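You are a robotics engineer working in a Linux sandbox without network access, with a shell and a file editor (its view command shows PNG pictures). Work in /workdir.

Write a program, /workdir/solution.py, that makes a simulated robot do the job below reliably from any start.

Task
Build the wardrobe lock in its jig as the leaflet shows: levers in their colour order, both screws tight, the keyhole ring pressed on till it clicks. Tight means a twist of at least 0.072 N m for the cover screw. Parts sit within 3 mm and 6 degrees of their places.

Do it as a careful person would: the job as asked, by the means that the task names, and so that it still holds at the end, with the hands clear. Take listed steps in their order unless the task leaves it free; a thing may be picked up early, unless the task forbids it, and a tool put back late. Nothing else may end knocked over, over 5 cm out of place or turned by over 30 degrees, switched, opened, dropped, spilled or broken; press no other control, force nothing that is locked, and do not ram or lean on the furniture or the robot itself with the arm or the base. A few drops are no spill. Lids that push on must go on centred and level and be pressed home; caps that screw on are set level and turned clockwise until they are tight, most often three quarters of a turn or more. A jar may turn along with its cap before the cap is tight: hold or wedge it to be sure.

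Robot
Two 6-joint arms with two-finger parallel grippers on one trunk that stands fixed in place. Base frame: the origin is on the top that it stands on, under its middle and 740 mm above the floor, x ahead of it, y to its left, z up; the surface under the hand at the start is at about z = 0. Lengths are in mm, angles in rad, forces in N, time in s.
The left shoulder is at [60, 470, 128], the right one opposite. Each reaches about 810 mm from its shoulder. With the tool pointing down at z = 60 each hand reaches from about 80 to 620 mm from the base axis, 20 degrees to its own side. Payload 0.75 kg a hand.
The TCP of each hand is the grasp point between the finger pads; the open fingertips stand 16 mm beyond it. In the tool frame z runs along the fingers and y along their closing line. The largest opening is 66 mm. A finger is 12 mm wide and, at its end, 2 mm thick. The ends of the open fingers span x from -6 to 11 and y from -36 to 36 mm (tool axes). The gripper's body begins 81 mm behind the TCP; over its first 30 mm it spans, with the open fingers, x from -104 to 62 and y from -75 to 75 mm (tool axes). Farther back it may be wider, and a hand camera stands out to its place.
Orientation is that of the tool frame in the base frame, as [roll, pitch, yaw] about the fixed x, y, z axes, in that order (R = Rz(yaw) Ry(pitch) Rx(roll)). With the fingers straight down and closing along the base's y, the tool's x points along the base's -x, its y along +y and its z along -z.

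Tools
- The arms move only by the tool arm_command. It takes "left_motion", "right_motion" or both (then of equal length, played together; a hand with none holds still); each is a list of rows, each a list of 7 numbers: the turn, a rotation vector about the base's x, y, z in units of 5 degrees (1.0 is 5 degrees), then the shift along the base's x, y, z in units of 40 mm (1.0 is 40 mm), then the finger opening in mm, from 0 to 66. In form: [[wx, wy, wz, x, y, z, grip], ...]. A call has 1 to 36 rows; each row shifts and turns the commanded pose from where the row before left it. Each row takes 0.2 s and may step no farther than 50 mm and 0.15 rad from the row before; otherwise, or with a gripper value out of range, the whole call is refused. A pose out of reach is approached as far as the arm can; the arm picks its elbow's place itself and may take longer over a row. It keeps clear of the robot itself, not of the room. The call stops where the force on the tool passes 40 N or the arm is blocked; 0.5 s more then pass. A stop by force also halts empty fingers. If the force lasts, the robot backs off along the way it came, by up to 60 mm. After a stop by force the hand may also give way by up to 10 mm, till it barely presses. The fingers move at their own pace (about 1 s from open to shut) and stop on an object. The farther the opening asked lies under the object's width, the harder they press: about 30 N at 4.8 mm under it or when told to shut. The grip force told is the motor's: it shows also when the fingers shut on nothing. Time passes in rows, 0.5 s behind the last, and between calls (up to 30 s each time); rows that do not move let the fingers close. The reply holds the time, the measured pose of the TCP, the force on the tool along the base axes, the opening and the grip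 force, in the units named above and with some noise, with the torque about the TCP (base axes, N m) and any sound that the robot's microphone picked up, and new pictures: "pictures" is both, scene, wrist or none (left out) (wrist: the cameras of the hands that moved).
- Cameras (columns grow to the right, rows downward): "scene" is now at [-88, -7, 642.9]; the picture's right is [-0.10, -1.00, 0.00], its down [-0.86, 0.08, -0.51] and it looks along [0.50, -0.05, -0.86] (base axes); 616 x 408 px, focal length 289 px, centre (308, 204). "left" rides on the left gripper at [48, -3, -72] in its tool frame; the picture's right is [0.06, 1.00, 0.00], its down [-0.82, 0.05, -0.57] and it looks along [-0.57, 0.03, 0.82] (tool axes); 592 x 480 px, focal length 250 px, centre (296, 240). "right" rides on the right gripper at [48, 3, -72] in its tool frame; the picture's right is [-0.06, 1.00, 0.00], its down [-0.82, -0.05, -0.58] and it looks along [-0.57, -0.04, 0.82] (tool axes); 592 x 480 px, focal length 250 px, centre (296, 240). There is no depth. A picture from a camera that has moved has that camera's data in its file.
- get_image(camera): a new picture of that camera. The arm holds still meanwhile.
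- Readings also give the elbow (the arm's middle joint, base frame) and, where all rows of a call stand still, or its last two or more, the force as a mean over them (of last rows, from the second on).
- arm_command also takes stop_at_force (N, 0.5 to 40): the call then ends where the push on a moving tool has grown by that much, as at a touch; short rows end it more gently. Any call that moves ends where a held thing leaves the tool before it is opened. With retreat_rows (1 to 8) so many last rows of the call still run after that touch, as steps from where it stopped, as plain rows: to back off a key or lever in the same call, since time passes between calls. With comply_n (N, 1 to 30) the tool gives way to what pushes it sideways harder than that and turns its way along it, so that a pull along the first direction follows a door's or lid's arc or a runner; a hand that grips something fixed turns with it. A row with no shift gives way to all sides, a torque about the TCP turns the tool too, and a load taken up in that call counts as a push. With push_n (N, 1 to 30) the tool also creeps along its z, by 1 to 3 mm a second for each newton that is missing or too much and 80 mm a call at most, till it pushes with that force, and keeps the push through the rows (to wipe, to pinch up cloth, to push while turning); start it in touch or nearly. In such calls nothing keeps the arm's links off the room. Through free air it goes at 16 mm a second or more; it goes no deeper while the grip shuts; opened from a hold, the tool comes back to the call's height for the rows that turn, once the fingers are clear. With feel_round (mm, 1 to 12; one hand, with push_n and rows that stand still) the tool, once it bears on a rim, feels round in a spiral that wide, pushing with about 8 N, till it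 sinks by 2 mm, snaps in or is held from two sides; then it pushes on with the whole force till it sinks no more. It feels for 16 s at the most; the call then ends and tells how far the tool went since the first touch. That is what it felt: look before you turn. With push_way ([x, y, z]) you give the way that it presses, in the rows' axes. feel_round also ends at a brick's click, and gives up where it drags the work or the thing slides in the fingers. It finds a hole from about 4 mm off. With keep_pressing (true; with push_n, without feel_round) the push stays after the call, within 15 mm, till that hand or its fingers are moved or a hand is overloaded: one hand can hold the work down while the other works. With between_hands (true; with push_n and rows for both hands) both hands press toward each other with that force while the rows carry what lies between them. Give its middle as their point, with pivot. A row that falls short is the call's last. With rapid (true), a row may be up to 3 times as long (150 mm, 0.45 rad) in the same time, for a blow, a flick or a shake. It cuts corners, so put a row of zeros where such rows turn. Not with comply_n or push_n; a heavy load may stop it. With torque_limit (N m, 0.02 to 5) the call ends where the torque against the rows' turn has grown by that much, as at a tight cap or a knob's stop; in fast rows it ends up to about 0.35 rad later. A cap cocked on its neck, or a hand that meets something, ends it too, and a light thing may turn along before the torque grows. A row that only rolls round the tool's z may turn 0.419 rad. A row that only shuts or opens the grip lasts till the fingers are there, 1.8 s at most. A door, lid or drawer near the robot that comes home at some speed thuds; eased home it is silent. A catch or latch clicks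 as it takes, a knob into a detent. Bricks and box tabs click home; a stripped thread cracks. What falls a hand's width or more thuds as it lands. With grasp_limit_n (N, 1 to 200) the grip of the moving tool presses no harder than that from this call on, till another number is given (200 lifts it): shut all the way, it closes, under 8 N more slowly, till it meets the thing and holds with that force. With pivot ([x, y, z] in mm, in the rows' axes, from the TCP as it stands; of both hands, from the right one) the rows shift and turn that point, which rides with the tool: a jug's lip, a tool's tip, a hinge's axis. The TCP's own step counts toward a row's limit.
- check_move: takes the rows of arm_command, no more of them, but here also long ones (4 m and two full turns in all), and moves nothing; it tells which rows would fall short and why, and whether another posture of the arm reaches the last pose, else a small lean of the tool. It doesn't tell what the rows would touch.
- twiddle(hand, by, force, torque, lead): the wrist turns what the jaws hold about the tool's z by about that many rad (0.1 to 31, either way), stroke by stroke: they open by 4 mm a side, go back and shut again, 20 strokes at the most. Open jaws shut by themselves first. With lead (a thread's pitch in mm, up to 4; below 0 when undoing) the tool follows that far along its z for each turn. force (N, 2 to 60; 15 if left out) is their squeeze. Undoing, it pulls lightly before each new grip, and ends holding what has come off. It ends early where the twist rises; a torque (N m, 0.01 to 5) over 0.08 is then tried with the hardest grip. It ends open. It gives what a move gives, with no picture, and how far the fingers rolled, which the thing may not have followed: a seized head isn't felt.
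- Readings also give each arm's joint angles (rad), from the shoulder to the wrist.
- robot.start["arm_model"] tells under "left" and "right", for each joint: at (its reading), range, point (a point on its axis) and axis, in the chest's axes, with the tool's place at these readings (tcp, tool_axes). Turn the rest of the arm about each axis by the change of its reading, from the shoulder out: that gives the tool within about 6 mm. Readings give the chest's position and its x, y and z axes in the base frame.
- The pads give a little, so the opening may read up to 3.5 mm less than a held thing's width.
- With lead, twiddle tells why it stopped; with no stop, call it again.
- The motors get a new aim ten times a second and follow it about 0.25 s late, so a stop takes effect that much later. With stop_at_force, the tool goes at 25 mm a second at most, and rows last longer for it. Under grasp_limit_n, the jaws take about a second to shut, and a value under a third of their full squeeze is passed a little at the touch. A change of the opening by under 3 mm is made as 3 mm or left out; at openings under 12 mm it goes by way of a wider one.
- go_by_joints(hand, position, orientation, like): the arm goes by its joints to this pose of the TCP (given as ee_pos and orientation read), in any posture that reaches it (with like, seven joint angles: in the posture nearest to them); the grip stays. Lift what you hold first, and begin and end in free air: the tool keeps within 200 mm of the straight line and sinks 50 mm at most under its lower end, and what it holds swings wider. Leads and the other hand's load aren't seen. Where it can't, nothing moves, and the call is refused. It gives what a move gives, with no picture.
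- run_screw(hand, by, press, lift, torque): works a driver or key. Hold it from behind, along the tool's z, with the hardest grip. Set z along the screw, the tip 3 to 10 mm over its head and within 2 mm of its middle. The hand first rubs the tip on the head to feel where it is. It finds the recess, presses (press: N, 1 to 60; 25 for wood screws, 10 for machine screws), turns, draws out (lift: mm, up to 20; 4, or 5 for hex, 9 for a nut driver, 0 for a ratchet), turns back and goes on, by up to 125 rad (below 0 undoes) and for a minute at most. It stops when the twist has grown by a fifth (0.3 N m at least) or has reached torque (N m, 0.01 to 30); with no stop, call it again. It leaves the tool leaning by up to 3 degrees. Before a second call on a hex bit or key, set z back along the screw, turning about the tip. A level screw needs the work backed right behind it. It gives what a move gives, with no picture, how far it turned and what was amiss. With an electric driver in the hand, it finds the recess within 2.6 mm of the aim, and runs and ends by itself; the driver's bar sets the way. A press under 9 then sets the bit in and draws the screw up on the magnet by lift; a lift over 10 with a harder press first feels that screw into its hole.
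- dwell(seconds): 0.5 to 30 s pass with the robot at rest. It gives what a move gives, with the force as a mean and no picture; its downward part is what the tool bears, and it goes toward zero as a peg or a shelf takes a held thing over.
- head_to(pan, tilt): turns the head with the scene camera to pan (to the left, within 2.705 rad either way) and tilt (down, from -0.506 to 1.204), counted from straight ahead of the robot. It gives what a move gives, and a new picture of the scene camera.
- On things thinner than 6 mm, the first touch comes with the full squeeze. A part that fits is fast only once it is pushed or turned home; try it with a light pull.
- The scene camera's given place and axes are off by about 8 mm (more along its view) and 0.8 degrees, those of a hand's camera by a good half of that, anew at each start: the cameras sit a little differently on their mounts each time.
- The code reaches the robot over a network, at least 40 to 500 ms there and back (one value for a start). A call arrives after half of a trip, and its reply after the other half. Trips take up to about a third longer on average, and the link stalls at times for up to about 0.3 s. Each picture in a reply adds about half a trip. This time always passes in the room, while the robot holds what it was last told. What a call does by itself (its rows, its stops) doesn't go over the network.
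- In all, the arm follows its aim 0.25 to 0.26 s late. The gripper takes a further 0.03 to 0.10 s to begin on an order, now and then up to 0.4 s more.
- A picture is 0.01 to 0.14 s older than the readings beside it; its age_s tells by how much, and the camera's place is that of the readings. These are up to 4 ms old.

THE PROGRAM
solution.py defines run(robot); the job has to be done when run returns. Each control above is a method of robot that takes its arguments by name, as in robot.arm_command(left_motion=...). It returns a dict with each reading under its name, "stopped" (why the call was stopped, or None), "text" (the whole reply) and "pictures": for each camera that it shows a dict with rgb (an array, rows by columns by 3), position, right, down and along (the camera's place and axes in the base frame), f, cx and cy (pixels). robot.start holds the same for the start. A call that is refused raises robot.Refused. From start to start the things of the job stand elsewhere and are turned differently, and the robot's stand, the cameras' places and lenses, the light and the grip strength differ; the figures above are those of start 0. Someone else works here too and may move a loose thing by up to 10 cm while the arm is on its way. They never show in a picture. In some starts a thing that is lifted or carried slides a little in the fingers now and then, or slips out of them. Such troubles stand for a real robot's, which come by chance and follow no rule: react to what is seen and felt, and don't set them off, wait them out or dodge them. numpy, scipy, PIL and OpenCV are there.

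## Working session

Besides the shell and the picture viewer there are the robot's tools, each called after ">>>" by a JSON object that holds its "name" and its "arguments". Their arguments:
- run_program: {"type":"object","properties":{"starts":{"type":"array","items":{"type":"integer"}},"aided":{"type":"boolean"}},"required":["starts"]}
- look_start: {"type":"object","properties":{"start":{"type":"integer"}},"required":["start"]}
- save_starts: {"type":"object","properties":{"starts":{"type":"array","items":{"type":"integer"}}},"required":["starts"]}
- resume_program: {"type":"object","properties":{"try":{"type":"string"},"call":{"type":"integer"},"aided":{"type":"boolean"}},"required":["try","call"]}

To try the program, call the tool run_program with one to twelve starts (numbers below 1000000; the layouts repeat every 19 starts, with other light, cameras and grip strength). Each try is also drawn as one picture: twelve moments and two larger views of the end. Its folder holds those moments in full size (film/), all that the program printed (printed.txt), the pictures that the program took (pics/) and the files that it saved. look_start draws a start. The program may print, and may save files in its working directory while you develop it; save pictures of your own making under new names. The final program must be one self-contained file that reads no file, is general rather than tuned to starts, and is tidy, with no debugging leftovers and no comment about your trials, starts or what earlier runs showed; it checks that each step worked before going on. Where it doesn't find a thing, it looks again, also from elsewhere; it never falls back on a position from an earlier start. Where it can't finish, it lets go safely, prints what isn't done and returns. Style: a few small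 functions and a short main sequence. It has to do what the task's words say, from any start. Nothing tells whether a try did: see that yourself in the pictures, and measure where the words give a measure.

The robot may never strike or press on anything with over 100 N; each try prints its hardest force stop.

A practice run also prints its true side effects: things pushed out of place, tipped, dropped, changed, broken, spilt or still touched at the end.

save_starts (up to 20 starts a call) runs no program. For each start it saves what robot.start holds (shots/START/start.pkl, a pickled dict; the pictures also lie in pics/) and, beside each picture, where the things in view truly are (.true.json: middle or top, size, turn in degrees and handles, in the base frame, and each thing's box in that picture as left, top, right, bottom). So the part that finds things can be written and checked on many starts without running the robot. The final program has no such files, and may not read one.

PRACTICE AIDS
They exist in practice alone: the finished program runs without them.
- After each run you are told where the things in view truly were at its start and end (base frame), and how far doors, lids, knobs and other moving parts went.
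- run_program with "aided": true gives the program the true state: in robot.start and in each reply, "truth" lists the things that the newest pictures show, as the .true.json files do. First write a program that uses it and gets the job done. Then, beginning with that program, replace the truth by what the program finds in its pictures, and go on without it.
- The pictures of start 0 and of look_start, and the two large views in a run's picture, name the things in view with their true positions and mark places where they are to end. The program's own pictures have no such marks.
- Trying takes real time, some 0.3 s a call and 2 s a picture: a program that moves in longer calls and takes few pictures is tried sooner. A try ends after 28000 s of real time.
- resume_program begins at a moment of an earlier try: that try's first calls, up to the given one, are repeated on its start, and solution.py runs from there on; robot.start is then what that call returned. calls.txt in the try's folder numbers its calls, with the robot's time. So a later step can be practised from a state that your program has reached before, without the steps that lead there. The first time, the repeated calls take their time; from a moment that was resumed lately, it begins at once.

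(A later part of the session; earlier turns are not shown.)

```bash
cd /workdir && cat src/45_arm.py src/50_bench.py
```

```text
# ---------------------------------------------------------------- the arms

LOW = np.array([-0.9, -0.3, 0.5, -1.4, 0.3, -2.93])
HIGH = np.array([2.3, 1.12, 2.9, 1.4, 2.05, 2.93])
WIND_UP = np.array([0.012, 0.02, 0, 0.015, 0, 0.015])  # loads the joints that hardly turn on the way down
SLACK = np.array([0.005, 0.028, 0.018, 0.008, 0.011, 0.008])  # what friction swallows when a joint turns back
STIFFNESS = np.array([150, 260, 300, 57, 85, 50])  # N m / rad
OPEN = 66


class Unfinished(Exception):
    """The job cannot be taken further."""


class Slipped(Exception):
    """A held thing has left the fingers. The arguments are the arm and the thing's last pose."""


def within_reach(q):
    return bool((q > LOW).all() and (q < HIGH).all())


def raised(T, z):
    return shift(z=z) @ T


def backed(T, z):
    """The tool's pose raised by z. If its closing line is steep, it is drawn back along the pads."""
    closing = T[:3, 1] * (0.26 < abs(T[2, 1]) < 0.85)
    way = (0, 0, 1) - closing * closing[2]
    return pose(z * way / way[2]) @ T


class Arm:
    """One arm. Joint angles are as the motors read them; poses are true ones, once calibrated."""

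    def __init__(self, robot, hand):
        self.robot, self.hand, self.reply, self.clicked = robot, hand, robot.start, False
        self.chain, self.offsets, self.opening = Chain(robot.start, hand), np.zeros(6), OPEN
        self.back = np.ones(6)  # the way that each joint would turn to undo the last descent
        self.held = None  # the pose of the held thing in the tool's frame
        self.tried = []  # the name of a part for each time that this arm has tried to seat it
        self.facing = DOWN  # the tool's orientation as commanded, from which the soft joints stay some degrees away
        self.aim, self.picture = self.read, robot.start["pictures"][hand]
        self.mount = inv(self.tool) @ View(self.picture).camera
        self.home = self.joints(shift(380, -420 * self.chain.sense, 230) @ DOWN)

    @property
    def read(self):
        R = Rotation.from_euler("xyz", self.reply[self.hand + "_orientation"]).as_matrix()
        return self.chain.joints(pose(self.reply[self.hand + "_ee_pos"], R))

    @property
    def tool(self):
        return self.tool_at(self.read)

    @property
    def width(self):
        return self.reply[self.hand + "_width"]

    @property
    def twist(self):
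        """The torque against a clockwise turn of the hand."""
        return -self.chain.tool(self.read)[:3, 2] @ self.reply[self.hand + "_wrist_torque"]

    @property
    def cramped(self):
        """Whether the last move was cut short because the robot would have met itself."""
        return "robot's body" in self.reply["text"]

    def tool_at(self, q):
        return self.chain.tool(q + self.offsets)

    def joints(self, T):
        return self.chain.joints(T) - self.offsets

    def steps(self, poses):
        """The rows from each of the poses to the next."""
        return [np.r_[to_twist(b @ inv(a))[3:] / rad(5), (b - a)[:3, 3] / 40, self.opening].tolist() for a, b in zip(poses, poses[1:])]

    def rows(self, q, count=None):
        """Rows that take the aim to the joint angles q."""
        def split(n):
            return self.steps([self.chain.tool(between) for between in np.linspace(self.aim, q, n + 1)])
        longest = norm(np.array(split(6))[:, :6].reshape(6, 2, 3), axis=2).max(0)
        rows, self.aim = split(max(count or 1, int(6 * (longest / (1.55, 0.9)).max()) + 1)), np.array(q)
        return rows

    def rest(self, count=1):
        return [[0.0] * 6 + [self.opening]] * count

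    def send(self, rows, **options):
        """Play the rows. False if they were cut short; the aim is then where the arm stands."""
        for row in rows:
            self.facing = from_twist(np.r_[0, 0, 0, row[:3]] * rad(5)) @ self.facing
        for first in range(0, len(rows), 36):
            self.reply = self.robot.arm_command(**{self.hand + "_motion": rows[first:first + 36]}, **options)
            self.clicked |= any("heard" in line and ("snap" in line or "click" in line) for line in self.reply["text"].split("\n"))
            if self.reply["stopped"] or "out of reach" in self.reply["text"]:
                self.aim = self.read
                if self.held is not None and "left the tool" in self.reply["text"]:
                    last, self.held = self.tool @ self.held, None
                    raise Slipped(self, last)
                return False
        return True

    def admits(self, T, opening):
        """Whether the robot would let the tool down to T, and a little round it, without meeting itself."""
        way = [backed(T, 40)] + [shift(x, y) @ T for x, y in arc(0, 0, 3)[:-1:4]]
        rows = [row[:6] + [opening] for row in self.steps([self.chain.tool(q) for q in [self.aim, *map(self.joints, way)]])]
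        return "robot's body" not in self.robot.check_move(**{self.hand + "_motion": rows})["text"]

    def grip(self, opening):
        self.opening = float(np.clip(opening, 0, OPEN))
        self.send(self.rest(2))

    def look(self):
        self.picture = self.robot.get_image(camera=self.hand)["pictures"][self.hand]
        return self.view()

    def view(self):
        view = View(self.picture, self.tool @ self.mount)
        view.arm, view.tool = self, self.tool
        mask_fingers(view, view.tool, self.width)
        return view

    def above(self, T, z):
        """The joint angles that hold the tool z above T. With a long tool the arm is too stretched for any joint but the shoulder to do that."""
        if self.held is None or self.held[2, 3] < 150 or self.joints(T)[2] > 1.7:
            return self.joints(backed(T, z))
        return self.joints(T) - np.array([0, 1, 0.01, 0, 0, 0]) * z / norm((T[:3, 3] - self.chain.shoulder)[:2])

    def descent(self, T, rise):
        """Rows that come down on T from above, with every joint loaded the way it will go on."""
        top, middle, end = (self.above(T, z) for z in (rise, 0.55 * rise, 0))
        self.back = np.where(middle > end - 1e-6, 1, -1)
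        top += self.back * np.maximum(WIND_UP, 1.8 * SLACK - np.abs(top - end))
        return self.rows(top, 2) + self.rest() + self.rows(middle, 2) + self.rows(end, 4)

    def settle(self, T, points=(TIP,), tolerance=0.6, rise=32):
        """Come down on T again and again until the points (in the tool's frame) are on their places."""
        for attempt in range(6):
            if not self.send(self.descent(T, rise)):
                return False
            miss = apply(self.tool, points) - apply(T, points)
            aside = norm(miss[:, :2], axis=1).max()
            if aside < tolerance * (1 + 0.15 * attempt) and -4 < miss[0, 2] < 6 or attempt and aside > 6:
                break
            self.aim += (self.read - self.aim) * max(1 / (attempt + 1.3), 0.4)
        note('  settle', attempt + 1, miss[0])  #D
        self.aim = self.read
        return aside < 6

    def circle(self, radius):
        """Rows that swing the fingertips once round a circle by the wrist alone."""
        start, middle = self.aim, self.aim + SLACK * self.back * (0, 0, 0, 0.5, 0.5, 0)
        turns = [np.array([0, 0, 0, a, b, 0]) / self.chain.hand for a, b in arc(0, 0, radius)[::2]]
        return sum((self.rows(middle + turned) for turned in turns), []) + self.rows(start)

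    def lower(self, T, free=0, search=False):
        """Go straight down to T's height, stepwise from free mm above it, or until the hand is held up.

        With search, a hand that is held up circles ever wider for a way in. Returns the height that is left.
        """
        left, lag, circles = self.tool[2, 3] - T[2, 3], 0, 0
        trace = [left]  #D
        while left > 0.8 and (circles < 5 if search else lag < 3.5):
            step = max(left - free, np.clip(left, 1.6, 2.5)) if lag < 1 else 2 if lag < 3.5 else 0.6
            rows = self.rows(self.above(self.tool_at(self.aim), -step), int(step / 4) + 1)
            circles = (circles + 1) * (search and lag > 2)
            if not self.send(rows + (self.circle(0.7 + 0.7 * circles) if circles else [])):
                return self.tool[2, 3] - T[2, 3]
            before, left, free = left, self.tool[2, 3] - T[2, 3], np.inf
            borne = self.reply[self.hand + "_contact_force"][2]
            lag = max(0, lag + 0.65 * min(step, 2.5) - (before - left), (borne - 11) / 3)
            trace.append(left)  #D
        note('   down', trace)  #D
        return left

    def touch(self, floor):
        """Go down in small steps, to the height floor at most, until the hand bears lightly on something. Returns its height."""
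        above = np.inf
        while floor < self.tool[2, 3] < above - 0.7:
            above = self.tool[2, 3]
            self.send(self.rows(self.joints(raised(self.tool, min(-2.4, floor + 5 - above))), 2))
        return self.tool[2, 3]

    def scrape(self, by, point):
        """Draw the point (in the tool's frame) along by the wrist alone, bit by bit. True as soon as it sinks."""
        start = apply(self.tool, point)
        places, axes, _ = self.chain.frames(self.read + self.offsets)
        turns = np.linalg.pinv(np.cross(axes, start - places)[3:5].T) @ unit(by)
        for _ in range(int(norm(by)) + 5):
            self.send(self.rows(self.aim + np.r_[0, 0, 0, turns, 0]))
            moved = apply(self.tool, point) - start
            if moved[2] < -0.8 or moved @ by > by @ by:
                break
        note('   scraped', moved)  #D
        return moved[2] < -0.8

    def load(self, force, point=TIP):
        """The lead of the aim that makes the point (in the tool's frame) bear straight down with that force."""
        places, axes, tool = self.chain.frames(self.read + self.offsets)
        return (np.cross(apply(tool, point) - places, (0, 0, -force / 1000)) * axes).sum(1) / STIFFNESS

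    def bear(self, force, point):
        """Let the point (in the tool's frame) bear down with that force until it sinks no more. Returns the tool's height."""
        for _ in range(4):
            above = self.tool[2, 3]
            self.send(self.rows(self.read + self.load(force, point)))
            if self.tool[2, 3] > above - 0.5:
                break
        return self.tool[2, 3]

    def restate(self):
        """Command the pose that the arm has, since a move that is cut short leaves the command unknown."""
        names = dict(position="_ee_pos", orientation="_orientation", like="_joint angles")
        here, q = {name: self.reply[self.hand + reading] for name, reading in names.items()}, self.read
        with suppress(self.robot.Refused):
            self.reply = self.robot.go_by_joints(hand=self.hand, **here)
            self.aim, self.facing = q, pose((0, 0, 0), self.chain.tool(q)[:3, :3])
            note('  restated', (self.read - q) * 1000)  #D

    def roll(self, by, point=(0, 0, 0), rapid=False):
        """Turn the hand clockwise by that many rad, about the line from the wrist to the point."""
        axis = unit(np.add(point, (0, 0, self.chain.hand)))
        turns = [pose(point) @ from_twist(np.r_[0, 0, 0, axis * angle]) @ inv(pose(point))
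                 for angle in np.linspace(0, by, int(abs(by) / (0.35 if rapid else 0.135)) + 2)]
        self.aim = self.chain.joints(self.chain.tool(self.aim) @ turns[-1])
        return self.send(self.steps(self.facing @ turns), rapid=rapid)

    def slack(self, share):
        """The lead of the aim that takes up so much of the joints' friction on the way up."""
        way = np.tanh((self.above(self.tool, 10) - self.read) / 0.003)
        return share * SLACK * way + (1 - way ** 2) * (self.aim - self.read)

    def rest_on_friction(self):
        """Stop pulling downward, so that a jolt does not let the hand sink."""
        self.send(self.rows(self.read + self.slack(0.5)))

    def lift(self, height=32):
        """Go straight up, taking up the joints' slack first."""
        tool, lead, rows = self.tool, self.slack(1), []
        for z in np.linspace(0, height, 5):
            rows += self.rows(np.clip(self.above(tool, z) + lead, LOW - 0.1, HIGH + 0.08))
        return self.send(rows)


# ---------------------------------------------------------------- the bench and the ways over it

TRAVEL_HEIGHT = 90
DRAWN_IN = (-0.22, 1.82, 0, 1.54)  # the middle joints' angles with which the hand passes the mast
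JIG_TOP = 12
WALLS = (420, 585)  # the free room behind the jig's middle and to its right
APPROACH, RELEASE = 9, 4  # how much wider than a part the fingers open to take it and to let it go
SQUEEZE = 8  # how much narrower they are told to close: the full force, but no crushing of a part that tips
RELAY = 8  # the cost of setting a part down on its way
# Balls round the hand in the tool's frame: x, y, z, radius.
BODY = np.array([(-86, 0, -99, 24), (-86, 0, -125, 24), (-50, 0, -110, 28), (46, 0, -80, 20), (0, 0, -112, 32),
                 (0, 58, -99, 22), (0, -58, -99, 22), (0, 0, -150, 40), (0, 0, -200, 45),
                 (0, 35, -50, 26), (0, -35, -50, 26), (3, 30, 5, 10), (3, -30, 5, 10)])


class Bench:
    """What is known of the workplace."""

    def __init__(self, robot):
        self.robot, self.arms = robot, [Arm(robot, hand) for hand in ("right", "left")]
        self.jig, self.dice = shift(x=250), np.random.default_rng(0)
        self.views, self.lock_views = [], []  # the latest of the table, and of the lock as it should be
        self.built = {}  # the parts in the lock, with their poses in the jig's frame
        self.driver_home = None  # where the driver lay, and how it was held, when it was first taken for use
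        self.leaflets = np.array([(1e4, 0.0)])  # points along the feet of the leaflets, which lean back

    def solids(self, jig=None):
        """The shapes and poses of the jig and of the parts in it."""
        jig = self.jig if jig is None else jig
        return [(JIG, jig)] + [(part.shape, jig @ T) for part, T in self.built.items()]

    def obstacles(self):
        return self.solids() + [(TRAYS, self.jig)]

    def before_leaflets(self, spots):
        nearest = np.abs(self.leaflets[:, 1] - spots[..., 1:2].astype("f4")).argmin(-1)
        return spots[..., 0] < self.leaflets[nearest, 0] + 5

    def room(self, arm, q):
        """How far the arm stays from the walls, the leaflets, the mast, its own stand and the things on the table."""
        places, _, tool = arm.chain.frames(q + arm.offsets)
        balls = np.vstack([apply(tool, BODY[:, :3]), np.linspace(places[3], places[2], 4)])
        (x, y, z), radius = balls.T, np.r_[BODY[:, 3], 40, 40, 45, 55]
        ahead = (self.leaflets[:, :1] + 0.35 * z - x).clip(0) * 0.94
        leaflet = np.sqrt(ahead ** 2 + (self.leaflets[:, 1:] - y) ** 2 + (z - 270).clip(0) ** 2).min(0)
        walls = np.minimum(WALLS[0] + self.jig[0, 3] - x, WALLS[1] - self.jig[1, 3] + y)
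        mast = np.hypot(x, y) - np.where(z < 75, 45, 25)
        stand = np.maximum(np.hypot(x - places[0, 0], y - places[0, 1]) - 100, z - 170)
        lock = norm((np.abs(apply(inv(self.jig), balls)) - (60, 29, 28)).clip(0), axis=1)
        table = np.where(np.r_[BODY[:, 2] < -60, [True] * 4], np.minimum(lock, z - np.where(x < self.jig[0, 3] - 70, 11, 22)), 1e3)
        return (np.min([walls, leaflet, mast, stand, table], 0) - radius).min()

    def aloft(self, arm, q):
        """Joint angles over q with the fingertips at the height of travel."""
        tool = arm.tool_at(q)
        tool = raised(tool, max(0, TRAVEL_HEIGHT - apply(tool, TIP)[2]))
        inward = unit((arm.chain.shoulder - tool[:3, 3]) * (1, 1, 0))
        for step in (0, 10, -10, 20, -20, 35, -35, 50, -50):
            if within_reach(above := arm.joints(pose(step * inward) @ tool)):
                return above
        return np.clip(arm.joints(tool), LOW, HIGH)

    def way(self, arm, q):
        """Joint waypoints to q at the height of travel, round the leaflets and the mast."""
        start, end = self.aloft(arm, arm.aim), self.aloft(arm, q)
        if arm.cramped:
            return [np.r_[at[0], DRAWN_IN, at[5]] for at in (start, end)] + [end]
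        inner = arm.joints(shift(270, -200 * arm.chain.sense, 170) @ DOWN)
        middle = self.aloft(arm, (start + end) / 2)
        corners = [np.r_[inner[:5], roll] for roll in (start[5], end[5])]
        enough = min(35, self.room(arm, start) - 3, self.room(arm, end) - 3)
        for via in ([middle], corners[:1], corners[1:], corners):
            way = [start, *via, end]
            if all(self.room(arm, between) > enough for a, b in zip(way, way[1:]) for between in np.linspace(a, b, 9)):
                break
        return way

    def clear(self, but=None):
        """Send the arms home, all but one."""
        for arm in self.arms:
            if arm is not but and np.abs(arm.aim - arm.home).max() > 0.15:
                arm.send(sum((arm.rows(q) for q in self.way(arm, arm.home)), []))

    def go(self, arm, T):
        """Travel to T and come down on it. False if the move was cut short."""
        self.clear(but=arm)
        top = arm.joints(backed(T, 32))
        for again in (False, True):
            near = norm(arm.tool[:2, 3] - T[:2, 3]) < 12 + 40 * again and np.abs(top - arm.aim)[3:].max() < 0.25
            if again and (near or not arm.cramped):
                break
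            rows = sum((arm.rows(q) for q in ([] if near else self.way(arm, top))), [])
            if arm.send(rows + arm.descent(T, 32) + arm.rest()):
                arm.aim = arm.read
                return True
        return False

    def view_from(self, arm, T):
        arm.opening = OPEN
        self.go(arm, T)
        return arm.look()

    def view_again(self, before):
        """A view from where an earlier one was taken, which marks what has changed."""
        before.arm.opening = OPEN
        self.go(before.arm, before.tool)
        before.arm.settle(before.tool, tolerance=2)
        view = before.arm.look()
        view.compare(before)
        note(' again', before.index, view.fresh.sum())  #D
        return view

    def strain(self, arm, T, rise=32):
        """A cost for working at T: infinite if the arm cannot, high if it is cramped there."""
        low, high = arm.joints(T), arm.joints(backed(T, rise))
        if not (within_reach(low) and within_reach(high)):
            return np.inf
        room = self.room(arm, low)
        stretch = max(0, 0.95 - high[2]) ** 2 * 8 + max(0, -0.1 - high[1]) * 6 + 0.03 * low[5] ** 2
        return np.inf if room < 0 else stretch + 6 * np.exp(-room / 10)

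    def viewpoints(self, arm, target, distance):
        """Tool poses that show the target clear of the fingers, each with a cost."""
        ray = arm.mount[:3, :3] @ unit(np.array([0, -0.42, 1]))
        for yaw in range(-180, 180, 15):
            for pitch in (-25, -11, 5, 20, 35):
                T = turn("z", yaw) @ turn("y", -pitch) @ DOWN
                T[:3, 3] = target - T[:3, :3] @ (arm.mount[:3, 3] + ray * distance)
                if T[0, 3] > 0 and apply(T, TIP)[2] > 54 and np.isfinite(cost := self.strain(arm, T)):
                    yield cost + 4 * (1 + T[2, :3] @ ray), T
```

```bash
cd /workdir && cat src/55_calibrate.py src/60_find.py src/65_plan.py
```

```text
# ---------------------------------------------------------------- getting to know the bench

def read_scene(bench):
    """Find the jig's middle and the leaflets' feet in a picture from the head."""
    for pan, tilt in ((0, 1.0), (0.3, 0.9), (-0.3, 1.1)):
        view = View(bench.robot.head_to(pan=pan, tilt=tilt)["pictures"]["scene"])
        grid = np.stack(np.meshgrid(np.arange(0, 720, 3), np.arange(-480, 480, 3), [0], indexing="ij"), -1)[:, :, 0]
        warmth = view.sample(view.tint, view.project(grid))[..., 0]
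        near = (grid[..., 0] < 450) & (np.abs(grid[..., 1]) < 300)
        warmth -= np.percentile(warmth[near], 60)
        blue = cv2.blur(-warmth.clip(-1, 0), (53, 31)) * near
        if blue.max() > 0.4:
            middle = grid[blue > 0.95 * blue.max()].mean(0)
            pale = (warmth < -0.22) & (grid[..., 0] > middle[0] + 110)
            pale = cv2.morphologyEx(pale.astype("u1"), cv2.MORPH_CLOSE, np.ones((3, 3)))
            pale = cv2.morphologyEx(pale, cv2.MORPH_OPEN, np.ones((9, 51)))
            feet = grid[pale.argmax(0), np.arange(grid.shape[1]), :2][pale.any(0)]
            bench.leaflets = np.vstack([bench.leaflets, feet[::4]])
            return shift(*middle[:2], JIG_TOP)
    raise Unfinished("the jig was not found")


def adjust(bench, sightings, guess):
    """Fit the jig's pose and each arm's joint offsets and camera mount to the sightings of the jig."""
    about = pose(TIP)
    sigma = np.r_[spread(30, 0.3, 0.05, 8), np.tile(np.r_[0.015, 0.012, 0.012, [0.04] * 3, spread(0.3, 0.3, 0.2, 0.2)], 2)]

    def assume(x):
        x = x * sigma
        bench.jig = guess @ from_twist(x[:6])
        for arm, own in zip(bench.arms, x[6:].reshape(2, 12)):
            arm.offsets, arm.mount = own[:6], about @ from_twist(own[6:]) @ inv(about) @ arm.mount_by_fingers

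    def misfit(x):
        assume(x)
        return np.concatenate([weight @ to_twist(inv(bench.jig) @ arm.tool_at(q) @ arm.mount @ seen)
                               for arm, q, seen, weight in sightings] + [x])

    assume(least_squares(misfit, np.zeros(len(sigma)), loss="soft_l1", f_scale=2, ftol=1e-3).x)


def sight_jig(bench, view, first):
    """The jig's fit in the view. An arm's first sighting is sought widely."""
    fit = locate([view], JIG, [bench.jig @ turn("z", a) for a in (-2, 0, 2)], 16, spread(8, 8, 3, 3), heights=(-6, 0, 6))
    if first:
        turned = [bench.jig @ turn("z", a) for a in range(0, 360, 5)]
        fit = locate([view], JIG, turned, 60, spread(12, 12, 5, 5), keep=6)
    for _ in range(3 if first else int(fit.score < 0.7)):
        leaning = [fit.T @ turn("x", a) @ turn("y", b) for a in (-4, 0, 4) for b in (-4, 0, 4)]
        fit = max(fit, locate([view], JIG, leaning, 16, spread(8, 8, 3, 3), heights=(-8, 0, 8)), key=lambda f: f.score)
    return fit


def calibrate(bench):
    """Look at the jig from several sides with each hand. This places the jig and corrects the arms."""
    rough = bench.jig = read_scene(bench)
    sightings, guess = [], None
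    for arm in bench.arms:
        arm.mount_by_fingers = arm.mount
    for arm in bench.arms:
        nominal, mounts, taken, good = arm.mount, [], [], 0
        choices = [c for d in (185, 230) for c in bench.viewpoints(arm, bench.jig[:3, 3], d) if c[0] < 2.5]
        while good < 6:
            if len(taken) == 12 or not choices:
                raise Unfinished(f"the {arm.hand} hand's camera could not make out the jig")
            def novelty(choice):
                q = arm.joints(choice[1])
                return min([norm((q - other) * (3, 2, 2, 2.5, 2.5, 1)) for other in taken], default=0) - 0.4 * choice[0]
            bench.go(arm, max(choices, key=novelty)[1])
            taken.append(arm.read)
            arm.look()
            mounts.append(find_mount(arm.picture, nominal, arm.width))
            arm.mount = arm.mount_by_fingers = max(mounts, key=lambda mount: mount[1])[0]
            view = arm.view()
            fit = sight_jig(bench, view, first=good == 0)
            if fit.score > 0.58 and fit.count > 100:
                covariance = inv(fit.information + 1e-3 * np.eye(6)) + np.diag(spread(0.15, 0.15, 0.05, 0.05) ** 2)
                sightings.append((arm, arm.read, inv(view.camera) @ fit.T, np.linalg.cholesky(inv(covariance)).T))
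                guess = shift(*fit.T[:2, 3], JIG_TOP) @ turn("z", yaw_of(fit.T)) if guess is None else guess
                adjust(bench, sightings, guess)
                good += 1
    bench.leaflets += (bench.jig - rough)[:2, 3].clip(-20, 20)


def survey(bench, distance=300):
    """Take pictures until the whole table in front of the robot has been seen."""
    spots = np.stack(np.meshgrid(np.arange(-40, 560, 20), np.arange(-500, 370, 20), [0]), -1).reshape(-1, 3)
    spots = spots[bench.before_leaflets(spots) & (norm(spots, axis=1) > 70) & (norm(spots - bench.arms[0].chain.shoulder, axis=1) > 190)]
    bench.views = []
    for arm in bench.arms:
        bench.clear(but=arm)
        arm.grip(OPEN)
        own = spots[spots[:, 1] * arm.chain.sense < 15]
        probe, choices = arm.view(), []
        for target in own[bench.dice.choice(len(own), 14)]:
            for cost, T in sorted(bench.viewpoints(arm, target, distance), key=lambda choice: choice[0])[:12]:
                probe.camera = T @ arm.mount
                seen = probe.sees(own) & (norm(own - probe.eye, axis=1) < 1.3 * min(distance, probe.eye[2]))
                choices.append((seen, T))
        unseen = np.ones(len(own), bool)
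        for _ in range(8):
            seen, T = max(choices, key=lambda choice: (choice[0] & unseen).sum())
            if (seen & unseen).sum() < 3:
                break
            bench.views.append(bench.view_from(arm, T))
            unseen &= ~seen
    return bench.views


# ---------------------------------------------------------------- finding the parts

TABLE = np.stack(np.meshgrid(np.arange(-100, 620, 2), np.arange(-600, 420, 2), [0]), -1)[:, :, 0]


def painted_spots(view, part, allowed):
    """Allowed places that show a patch of the part's paint and size, the best first: score, place and yaw.

    The patch has to lie amid bare wood or, if the part has fallen, to be new.
    """
    spots = TABLE + (0, 0, np.mean(part.levels) + apply(part.rests[0], part.middle)[2])
    pixels = view.project(spots)
    like = view.likeness(part.paint, spots).astype("f4")
    known = view.sample(view.free, pixels, cv2.INTER_NEAREST) * allowed
    other = np.where(known, (norm(view.sample(view.contrast, pixels)[..., :2], axis=2) / 0.25).clip(0, 1), 0.3)
    if part.fallen:
        like, other = (like + 0.1) * view.sample(cv2.erode(view.fresh, np.ones((3, 3))), pixels), 0 * other
    line = np.arange(-(part.size[0] // 4) - 7, part.size[0] // 4 + 8) * 2
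    cells, scores = np.stack(np.meshgrid(line, line, [0]), -1)[:, :, 0], []
    for yaw in range(0, 180, 10 if part.size[0] > 50 else 30):
        outside = norm((np.abs(apply(turn("z", -yaw), cells))[..., :2] + 3 - np.array(part.size) / 2).clip(0), axis=2) - 3
        patch, band = outside < 0, (outside > 4) & (outside < 10)
        scores.append(cv2.filter2D(like, -1, patch / patch.sum()) * (1 - 0.8 * cv2.filter2D(other.astype("f4"), -1, band / band.sum())) ** 2)
    score = np.max(scores, 0)
    if part.shape is SCREW and not part.fallen:
        score = 0.4 * score + view.sample(view.specks, pixels)
    score = score * allowed * np.minimum(1, 330 / norm(spots - view.eye, axis=2)) ** 2
    peaks = (score > 0.005) & (score == cv2.dilate(score, np.ones((9, 9))))
    return sorted(zip(score[peaks], spots[peaks], np.argmax(scores, 0)[peaks] * 180 / len(scores)), key=lambda spot: -spot[0])


def shows_through(view, shape, T, solids):
    """Whether the view plainly shows edges of the solids that the shape would hide at T."""
    found = [np.zeros(20)]
    for other, place in solids:
        points, tangents = visible_edges(view, other, place, solids)
        hidden = shape.hides(apply(inv(T) @ place, points), apply(inv(T), view.eye))
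        if hidden.any():
            offset, strength, _ = edge_terms(view, points[hidden], tangents[hidden], place, 1)
            found.append(strength * np.exp(-0.5 * offset ** 2))
    return np.concatenate(found).mean() > 0.45


def plausibility(views, part, T, solids):
    """A factor for what tells the part at T from other things with its edges and its paint."""
    if part.shape is COVER:  # it is not the open case
        return not any(shows_through(view, COVER, T, solids) for view in views)
    if "lever" in part.name and len(views) > 1:  # its other half is bare brass, though one view may glare
        return np.clip(0.75 + max(view.paint_at(apply(T, LEVER_HEEL))[:2].sum() for view in views), 0, 1)
    if part.shape is SCREW and len(views) > 1:  # it is a speck, and none of the jig's pins
        specks = sorted(view.sample(view.specks, view.project(apply(T, [part.patch]))).mean() for view in views)
        pins = apply(solids[0][1], [(x, y, 5) for x, y, _, _ in JIG.lathes])
        return min(1.15, sum(specks[-2:]) / 0.48) * (norm((apply(T, part.middle) - pins) / (6, 6, 15), axis=1) > 1).all()
    return 1


def judge(views, part, fit, solids=()):
    """Add to a fit how sure it is to be the part, from its edges and its paint."""
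    patch, fit.belief = apply(fit.T, part.patch), 0.0
    for view in views:
        if (shown := view.sees(patch)).sum() > 2:
            paint = view.likeness(part.paint, patch[None])[0, shown].mean()
            nearest = min(LEVERS, key=lambda lever: norm((view.paint_at(patch[shown]) - lever[2]) * (1, 1, 0.6)))[0]
            if "lever" not in part.name or nearest in part.name:
                fit.belief = max(fit.belief, fit.score * min(1, paint / 0.35, fit.count / 40) ** 0.5 * np.mean(shown) ** 0.2)
    fit.belief *= plausibility(views, part, fit.T, solids)
    return fit


def recognise(views, part, spot, yaw, solids=()):
    """The part's best fit with its paint about the spot and its length about the yaw, either way round."""
    sigma = spread(3, 2, 1, 8) if part.round and not part.fallen else spread(4, 4, 3, 3)
    large, fits = part.size[0] > 50, []
    span = 40 if large and part.fallen else 4 + 0.2 * part.size[0] + 8 * (part.fallen or part.shape in (BARREL, SLEEVE, RING))
    for rest in part.rests:
        middle = apply(rest, part.middle)
        yaws = [0] if part.round and abs(rest[2, 2]) > 0.999 else np.arange(0, 360, 15 if part.round else 5)
        yaws = [a for a in yaws if not large or abs((a - yaw + 90) % 180 - 90) < 23 + 15 * part.fallen]
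        for level in part.levels:
            place = pose(views[0].on_plane(views[0].project(spot), level + middle[2]))
            guesses = [place @ turn("z", a) @ pose(-middle) @ rest for a in yaws]
            fits.append(locate(views, part.shape, guesses, span, sigma, keep=3 - part.fallen))

    def leant(fit):
        about = pose(part.middle)
        while part.leans:
            other = locate(views, part.shape, [fit.T @ about @ lean @ inv(about) for lean in part.leans], 5, sigma, (), (-4, 0, 4), 4)
            if other.merit < fit.merit + 0.01 or tilt_of(other.T) > 55 and not part.fallen:
                break
            fit = other
        if part.fallen:
            fit = fit_edges(views, part.shape, fit.T, sigma, solids, (1.5, 1, 0.7), fit.T @ about)
        return judge(views, part, fit, solids)
    return max(map(leant, sorted(fits, key=lambda fit: -fit.merit)[:1 + 4 * part.fallen]), key=lambda fit: fit.belief * fit.merit)


def candidates(part, views, allowed, count):
    """Fits of the part at so many of the likeliest places in the views, the most convincing first."""
    spots = sorted(((*spot, view) for view in views for spot in painted_spots(view, part, allowed)), key=lambda s: -s[0])
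    doubtful = []
    for score, spot, yaw, view in spots[:count]:
        fit = recognise([view], part, spot, yaw)
        if fit.belief > part.plain + 0.18:
            yield fit
        else:
            doubtful.append((fit.belief ** 3 * score, fit))
    yield from (fit for _, fit in sorted(doubtful, key=lambda pair: -pair[0]))


def look_at(bench, arm, spot):
    """Two close views of the spot, from above and then from aside."""
    choices, views = list(bench.viewpoints(arm, spot, 150)), []

    def cost(choice):
        ray = unit(apply(choice[1], arm.mount[:3, 3]) - spot)
        apart = min([norm(ray - unit(view.eye - spot)) for view in views] + [0.55])
        return choice[0] - 4 * apart + 0.1 * norm(arm.joints(choice[1]) - arm.aim)
    while choices and len(views) < 2:
        views.append(bench.view_from(arm, min(choices, key=cost)[1]))
    return views


def inspect(bench, views, part, spot, allowed):
    """The part's best fit about the spot."""
    best = judge([], part, Fit(pose(spot)))
    near = allowed & (norm((TABLE - spot)[..., :2], axis=2) < (25 if part.fallen else 45))
    for view, enough in zip(views, [part.plain] if part.fallen else [part.plain + 0.18, part.plain]):  # glare may hide the paint in one
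        spots = painted_spots(view, part, near)[:3 - part.fallen]
        for score, place, yaw in spots:
            if score > 0.5 * spots[0][0] and best.belief < enough:
                best = max(best, recognise(views, part, place, yaw, bench.solids()), key=lambda fit: fit.belief)
    note('inspect', part.name, part.fallen, best.belief, 'tilt', tilt_of(best.T), err(part, best.T), true(part) * part.fallen)  #D
    return best


def open_table(bench, bar=(91, 53)):
    """The cells of the table where loose things may lie, bar those that are so near the jig's middle."""
    barred = (np.abs(apply(inv(bench.jig), TABLE))[..., :2] < bar).all(2)
    on_stand = norm((TABLE - bench.arms[0].chain.shoulder)[..., :2], axis=2) < 110
    return bench.before_leaflets(TABLE) & (norm(TABLE, axis=2) > 55) & ~barred & ~on_stand


def search_after(bench, part, last):
    """Fits of a part that has left the hand: where it last was, then wherever something has changed nearby."""
    def fallen(place):
        return tumbled(part, (np.abs(apply(inv(bench.jig), place))[:2] < (105, 70)).all())
    spot = np.minimum(apply(last, part.middle), (1e4, 1e4, 25))
    views = look_at(bench, handiest(bench, part, last), spot)
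    if views:
        fit = locate(views, part.shape, [last], 10, spread(4, 4, 5, 5), bench.solids(), (0, -5))
        rolled = [recognise(views, fallen(spot), spot, 0, bench.solids())] if part.shape is SCREW else []
        fit = max([judge(views, part, fit, bench.solids()), *rolled], key=lambda fit: fit.belief)
        note('refit', part.name, fit.belief, 'tilt', tilt_of(fit.T), err(part, fit.T), true(part))  #D
        yield fit
        yield inspect(bench, views, part, spot, open_table(bench))
    nearby, around = norm((TABLE - spot)[..., :2], axis=2) < 140, lattice(60, 20) + spot * (1, 1, 0)
    earlier = sorted(bench.views, key=lambda view: -view.sees(around).mean() / norm(view.eye - spot))[:3]
    for before in bench.lock_views + earlier if norm(spot - bench.jig[:3, 3]) < 110 else earlier + bench.lock_views:
        allowed = nearby & open_table(bench, (72, 38) if bench.built and before in earlier else (0, 0))
        view = bench.view_again(before)
        for score, place, _ in painted_spots(view, fallen(spot), allowed)[:2]:
            note('  change', score, place)  #D
            if score > 0.12:
                if norm((place - spot)[:2]) > 25:
                    spot, views = place, look_at(bench, handiest(bench, part, pose(place)), place)
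                fit = inspect(bench, [*views, view] if before in earlier else [view, *views], fallen(place), place, allowed)
                if view.sample(view.fresh, view.project(apply(fit.T, [part.patch]))).mean() > 0.3:
                    yield fit


def search(bench, part, last):
    """Fits of the part: where it last was or where the survey shows it, then, ever less demanding, where new surveys do."""
    if last is not None:
        best = judge([], part, Fit(last))
        for fit in search_after(bench, part, last):
            yield fit
            best = max(best, fit, key=lambda fit: fit.belief)
        best.belief += 0.08
        yield best
    for attempt in range(last is not None, 4):
        allowed, tried = open_table(bench, (60, 38)) if attempt else open_table(bench), []
        for guess in candidates(part, survey(bench, 330 - 30 * attempt) if attempt else bench.views, allowed, 45 + 50 * attempt):
            spot = apply(guess.T, part.middle)
            if all(norm(spot - other) > 25 for other in tried):
                tried.append(spot)
                views = look_at(bench, handiest(bench, part, guess.T), spot)
                for kind in [part] + [tumbled(part, False)] * (attempt > 1):
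                    fit = inspect(bench, views, kind, spot, allowed)
                    fit.belief += 0.03 * attempt * (kind is part)
                    yield fit
            if len(tried) > attempt + 1:
                break


def find(bench, part, last=None, mistaken=()):
    """The pose of a loose part, other than the mistaken ones. A round part that lies on its side has its y up."""
    ruled_out = [*mistaken, *(T for shape, T in bench.solids() if shape is part.shape)]
    for fit in search(bench, part, last):
        if fit.belief > part.plain and all(norm(apply(fit.T - T, part.middle)) > 5 for T in ruled_out):
            return fit.T @ turn("z", np.degrees(np.arctan2(-fit.T[2, 0], fit.T[2, 1])) * (part.round and 30 < tilt_of(fit.T) < 150))
    raise Unfinished(f"the {part.name} was not found")


# ---------------------------------------------------------------- choosing a grasp

def grasp_pose(part, yaw, pitch):
    """The tool's pose in the part's frame, turned about the part's axis and pitched about the closing line."""
    at = pose(part.grip) @ turn("x", -90 * np.sign(part.grip[1]))
    return at @ turn("z", yaw) @ turn("y", pitch) @ DOWN @ pose((0, 0, part.depth) - TIP)


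def grasps(part, T):
    """The ways to grip the part as it lies, each with a cost."""
    if part is DRIVER:
        return [(shift(z=z) @ grasp_pose(part, roll, best + pitch), (roll / 18) ** 2 + (pitch / 18) ** 2 + bonus)
                for z, best, bonus in ((0, 79, 0), (-30, 95, -RELAY / 2)) for roll in (0, -12, 12, -24, 24) for pitch in (-8, 0, 8, 16)]
    if tilt_of(T) > (150 if part.round else 120) and not part.grip[1]:  # to be turned over: aslant, from beyond its end
        ways = [pose(aside) @ grasp_pose(part, yaw, pitch) for aside in [(0, 0, 0), *part.holds]
                for yaw in range(0, 360, 15 if part.round else 180) for pitch in range(132, 229, 6)]
        return [(T, 20 * (T[2, 2] - 0.67 if part.round or T[0, 2] * (apply(T, TIP) - part.shape.points.mean(0))[0] < -5 else 0.4)) for T in ways]
    if not part.round:
        return [(pose(aside) @ grasp_pose(part, yaw, pitch), (pitch / 25) ** 2 + any(aside) + 1.5 * (yaw > 0) * ("lever" in part.name))
                for aside in [(0, 0, 0), *part.holds] for yaw in (0, 180) for pitch in (0, -8, 8, -16, 16, -24, 24, -32, 32)]
    if tilt_of(T) < 30:
        return [(grasp_pose(part, yaw, pitch), (pitch / 25) ** 2) for yaw in range(0, 360, 15) for pitch in (0, -10, 10, -20, 20, -30, 30)]
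    up = np.degrees(np.arctan2(T[2, 1], T[2, 0]))
    return [(grasp_pose(part, up + roll + 180 * (side < 0), side * pitch), (roll / 20) ** 2 + min(4, ((pitch - 42) / 15) ** 2) + 0.8 * (side < 0))
            for roll in (0, -12, 12, -24, 24) for side in (1, -1) for pitch in range(30, 91, 5)]


def depth_in(solids, points):
    """How far the deepest of the points lies under the top of the table or of the solids."""
    return max(0, -points[:, 2].min(), *(shape.depth(apply(inv(T), points)) for shape, T in solids))


def clash(tool, part, solids, play):
    """How much higher the tool has to stay for the fingers, opened by play, to clear the solids."""
    return depth_in(solids, apply(tool, np.vstack([finger_points(part.width + more) for more in (0.5, play)])))


def seats(bench, part):
    return [bench.jig @ part.seat @ turn("z", yaw) for yaw in (range(0, 360, 15) if part.round else [0])]


def placing(bench, arm, part, grasp):
    """The cheapest way to seat the part that is held so: cost and the tool's pose."""
    best, usual = (np.inf, None), norm(apply(grasp, TIP) - part.grip) < part.depth + 7 and not part.grip[1]
    if part is DRIVER:
        return 0 if usual and arm is bench.arms[0] else np.inf, None
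    for seat in seats(bench, part) if usual else ():
        tool = seat @ grasp
        cost = bench.strain(arm, tool, 32 + part.entry)
        if cost < best[0]:
            cost += 0.3 * clash(tool, part, bench.solids(), RELEASE)
            best = min(best, (cost, tool), key=lambda pair: pair[0])
    return best


def plans(bench, part, T, failed=(), relay=RELAY):
    """The ways to take the part from T to its seat, cheapest first: cost, arm, kind of grip and grasp."""
    found, known = [], {}
    for arm, kind in product(bench.arms, kinds(part, T)):
        for grasp, cost in grasps(kind, T):
            if not np.isfinite(cost := cost + bench.strain(arm, T @ grasp, 55)):
                continue
            key = arm, kind, round(grasp[2, 0], 2) if kind.round else grasp.tobytes()
            if key not in known:
                known[key] = min(relay, placing(bench, arm, kind, grasp)[0])
            cost += known[key] + 1.2 * arm.tried.count(part.name)
            cost += sum(2 * np.exp(-norm(to_twist(inv(other) @ T @ grasp) / spread(30, 30, 15, 15)) ** 2) for other in failed)
            for aside in (0, -2.7, 2.7):  # off centre, if a finger needs the room
                short = np.mean([clash(T @ grasp @ shift(x, aside), kind, bench.obstacles(), APPROACH) for x in (-2, 2)])
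                found.append((cost + 0.5 * abs(aside) + 0.4 * short + (short / 3.3) ** 2, arm, kind, grasp @ shift(y=aside)))
                if short < 3:
                    break
    return sorted(found, key=lambda plan: plan[0])


def handiest(bench, part, T):
    """The arm that is best placed to take the part."""
    ways = plans(bench, part, T)
    return ways[0][1] if ways else min(bench.arms, key=lambda arm: norm(arm.chain.shoulder - T[:3, 3]))
```

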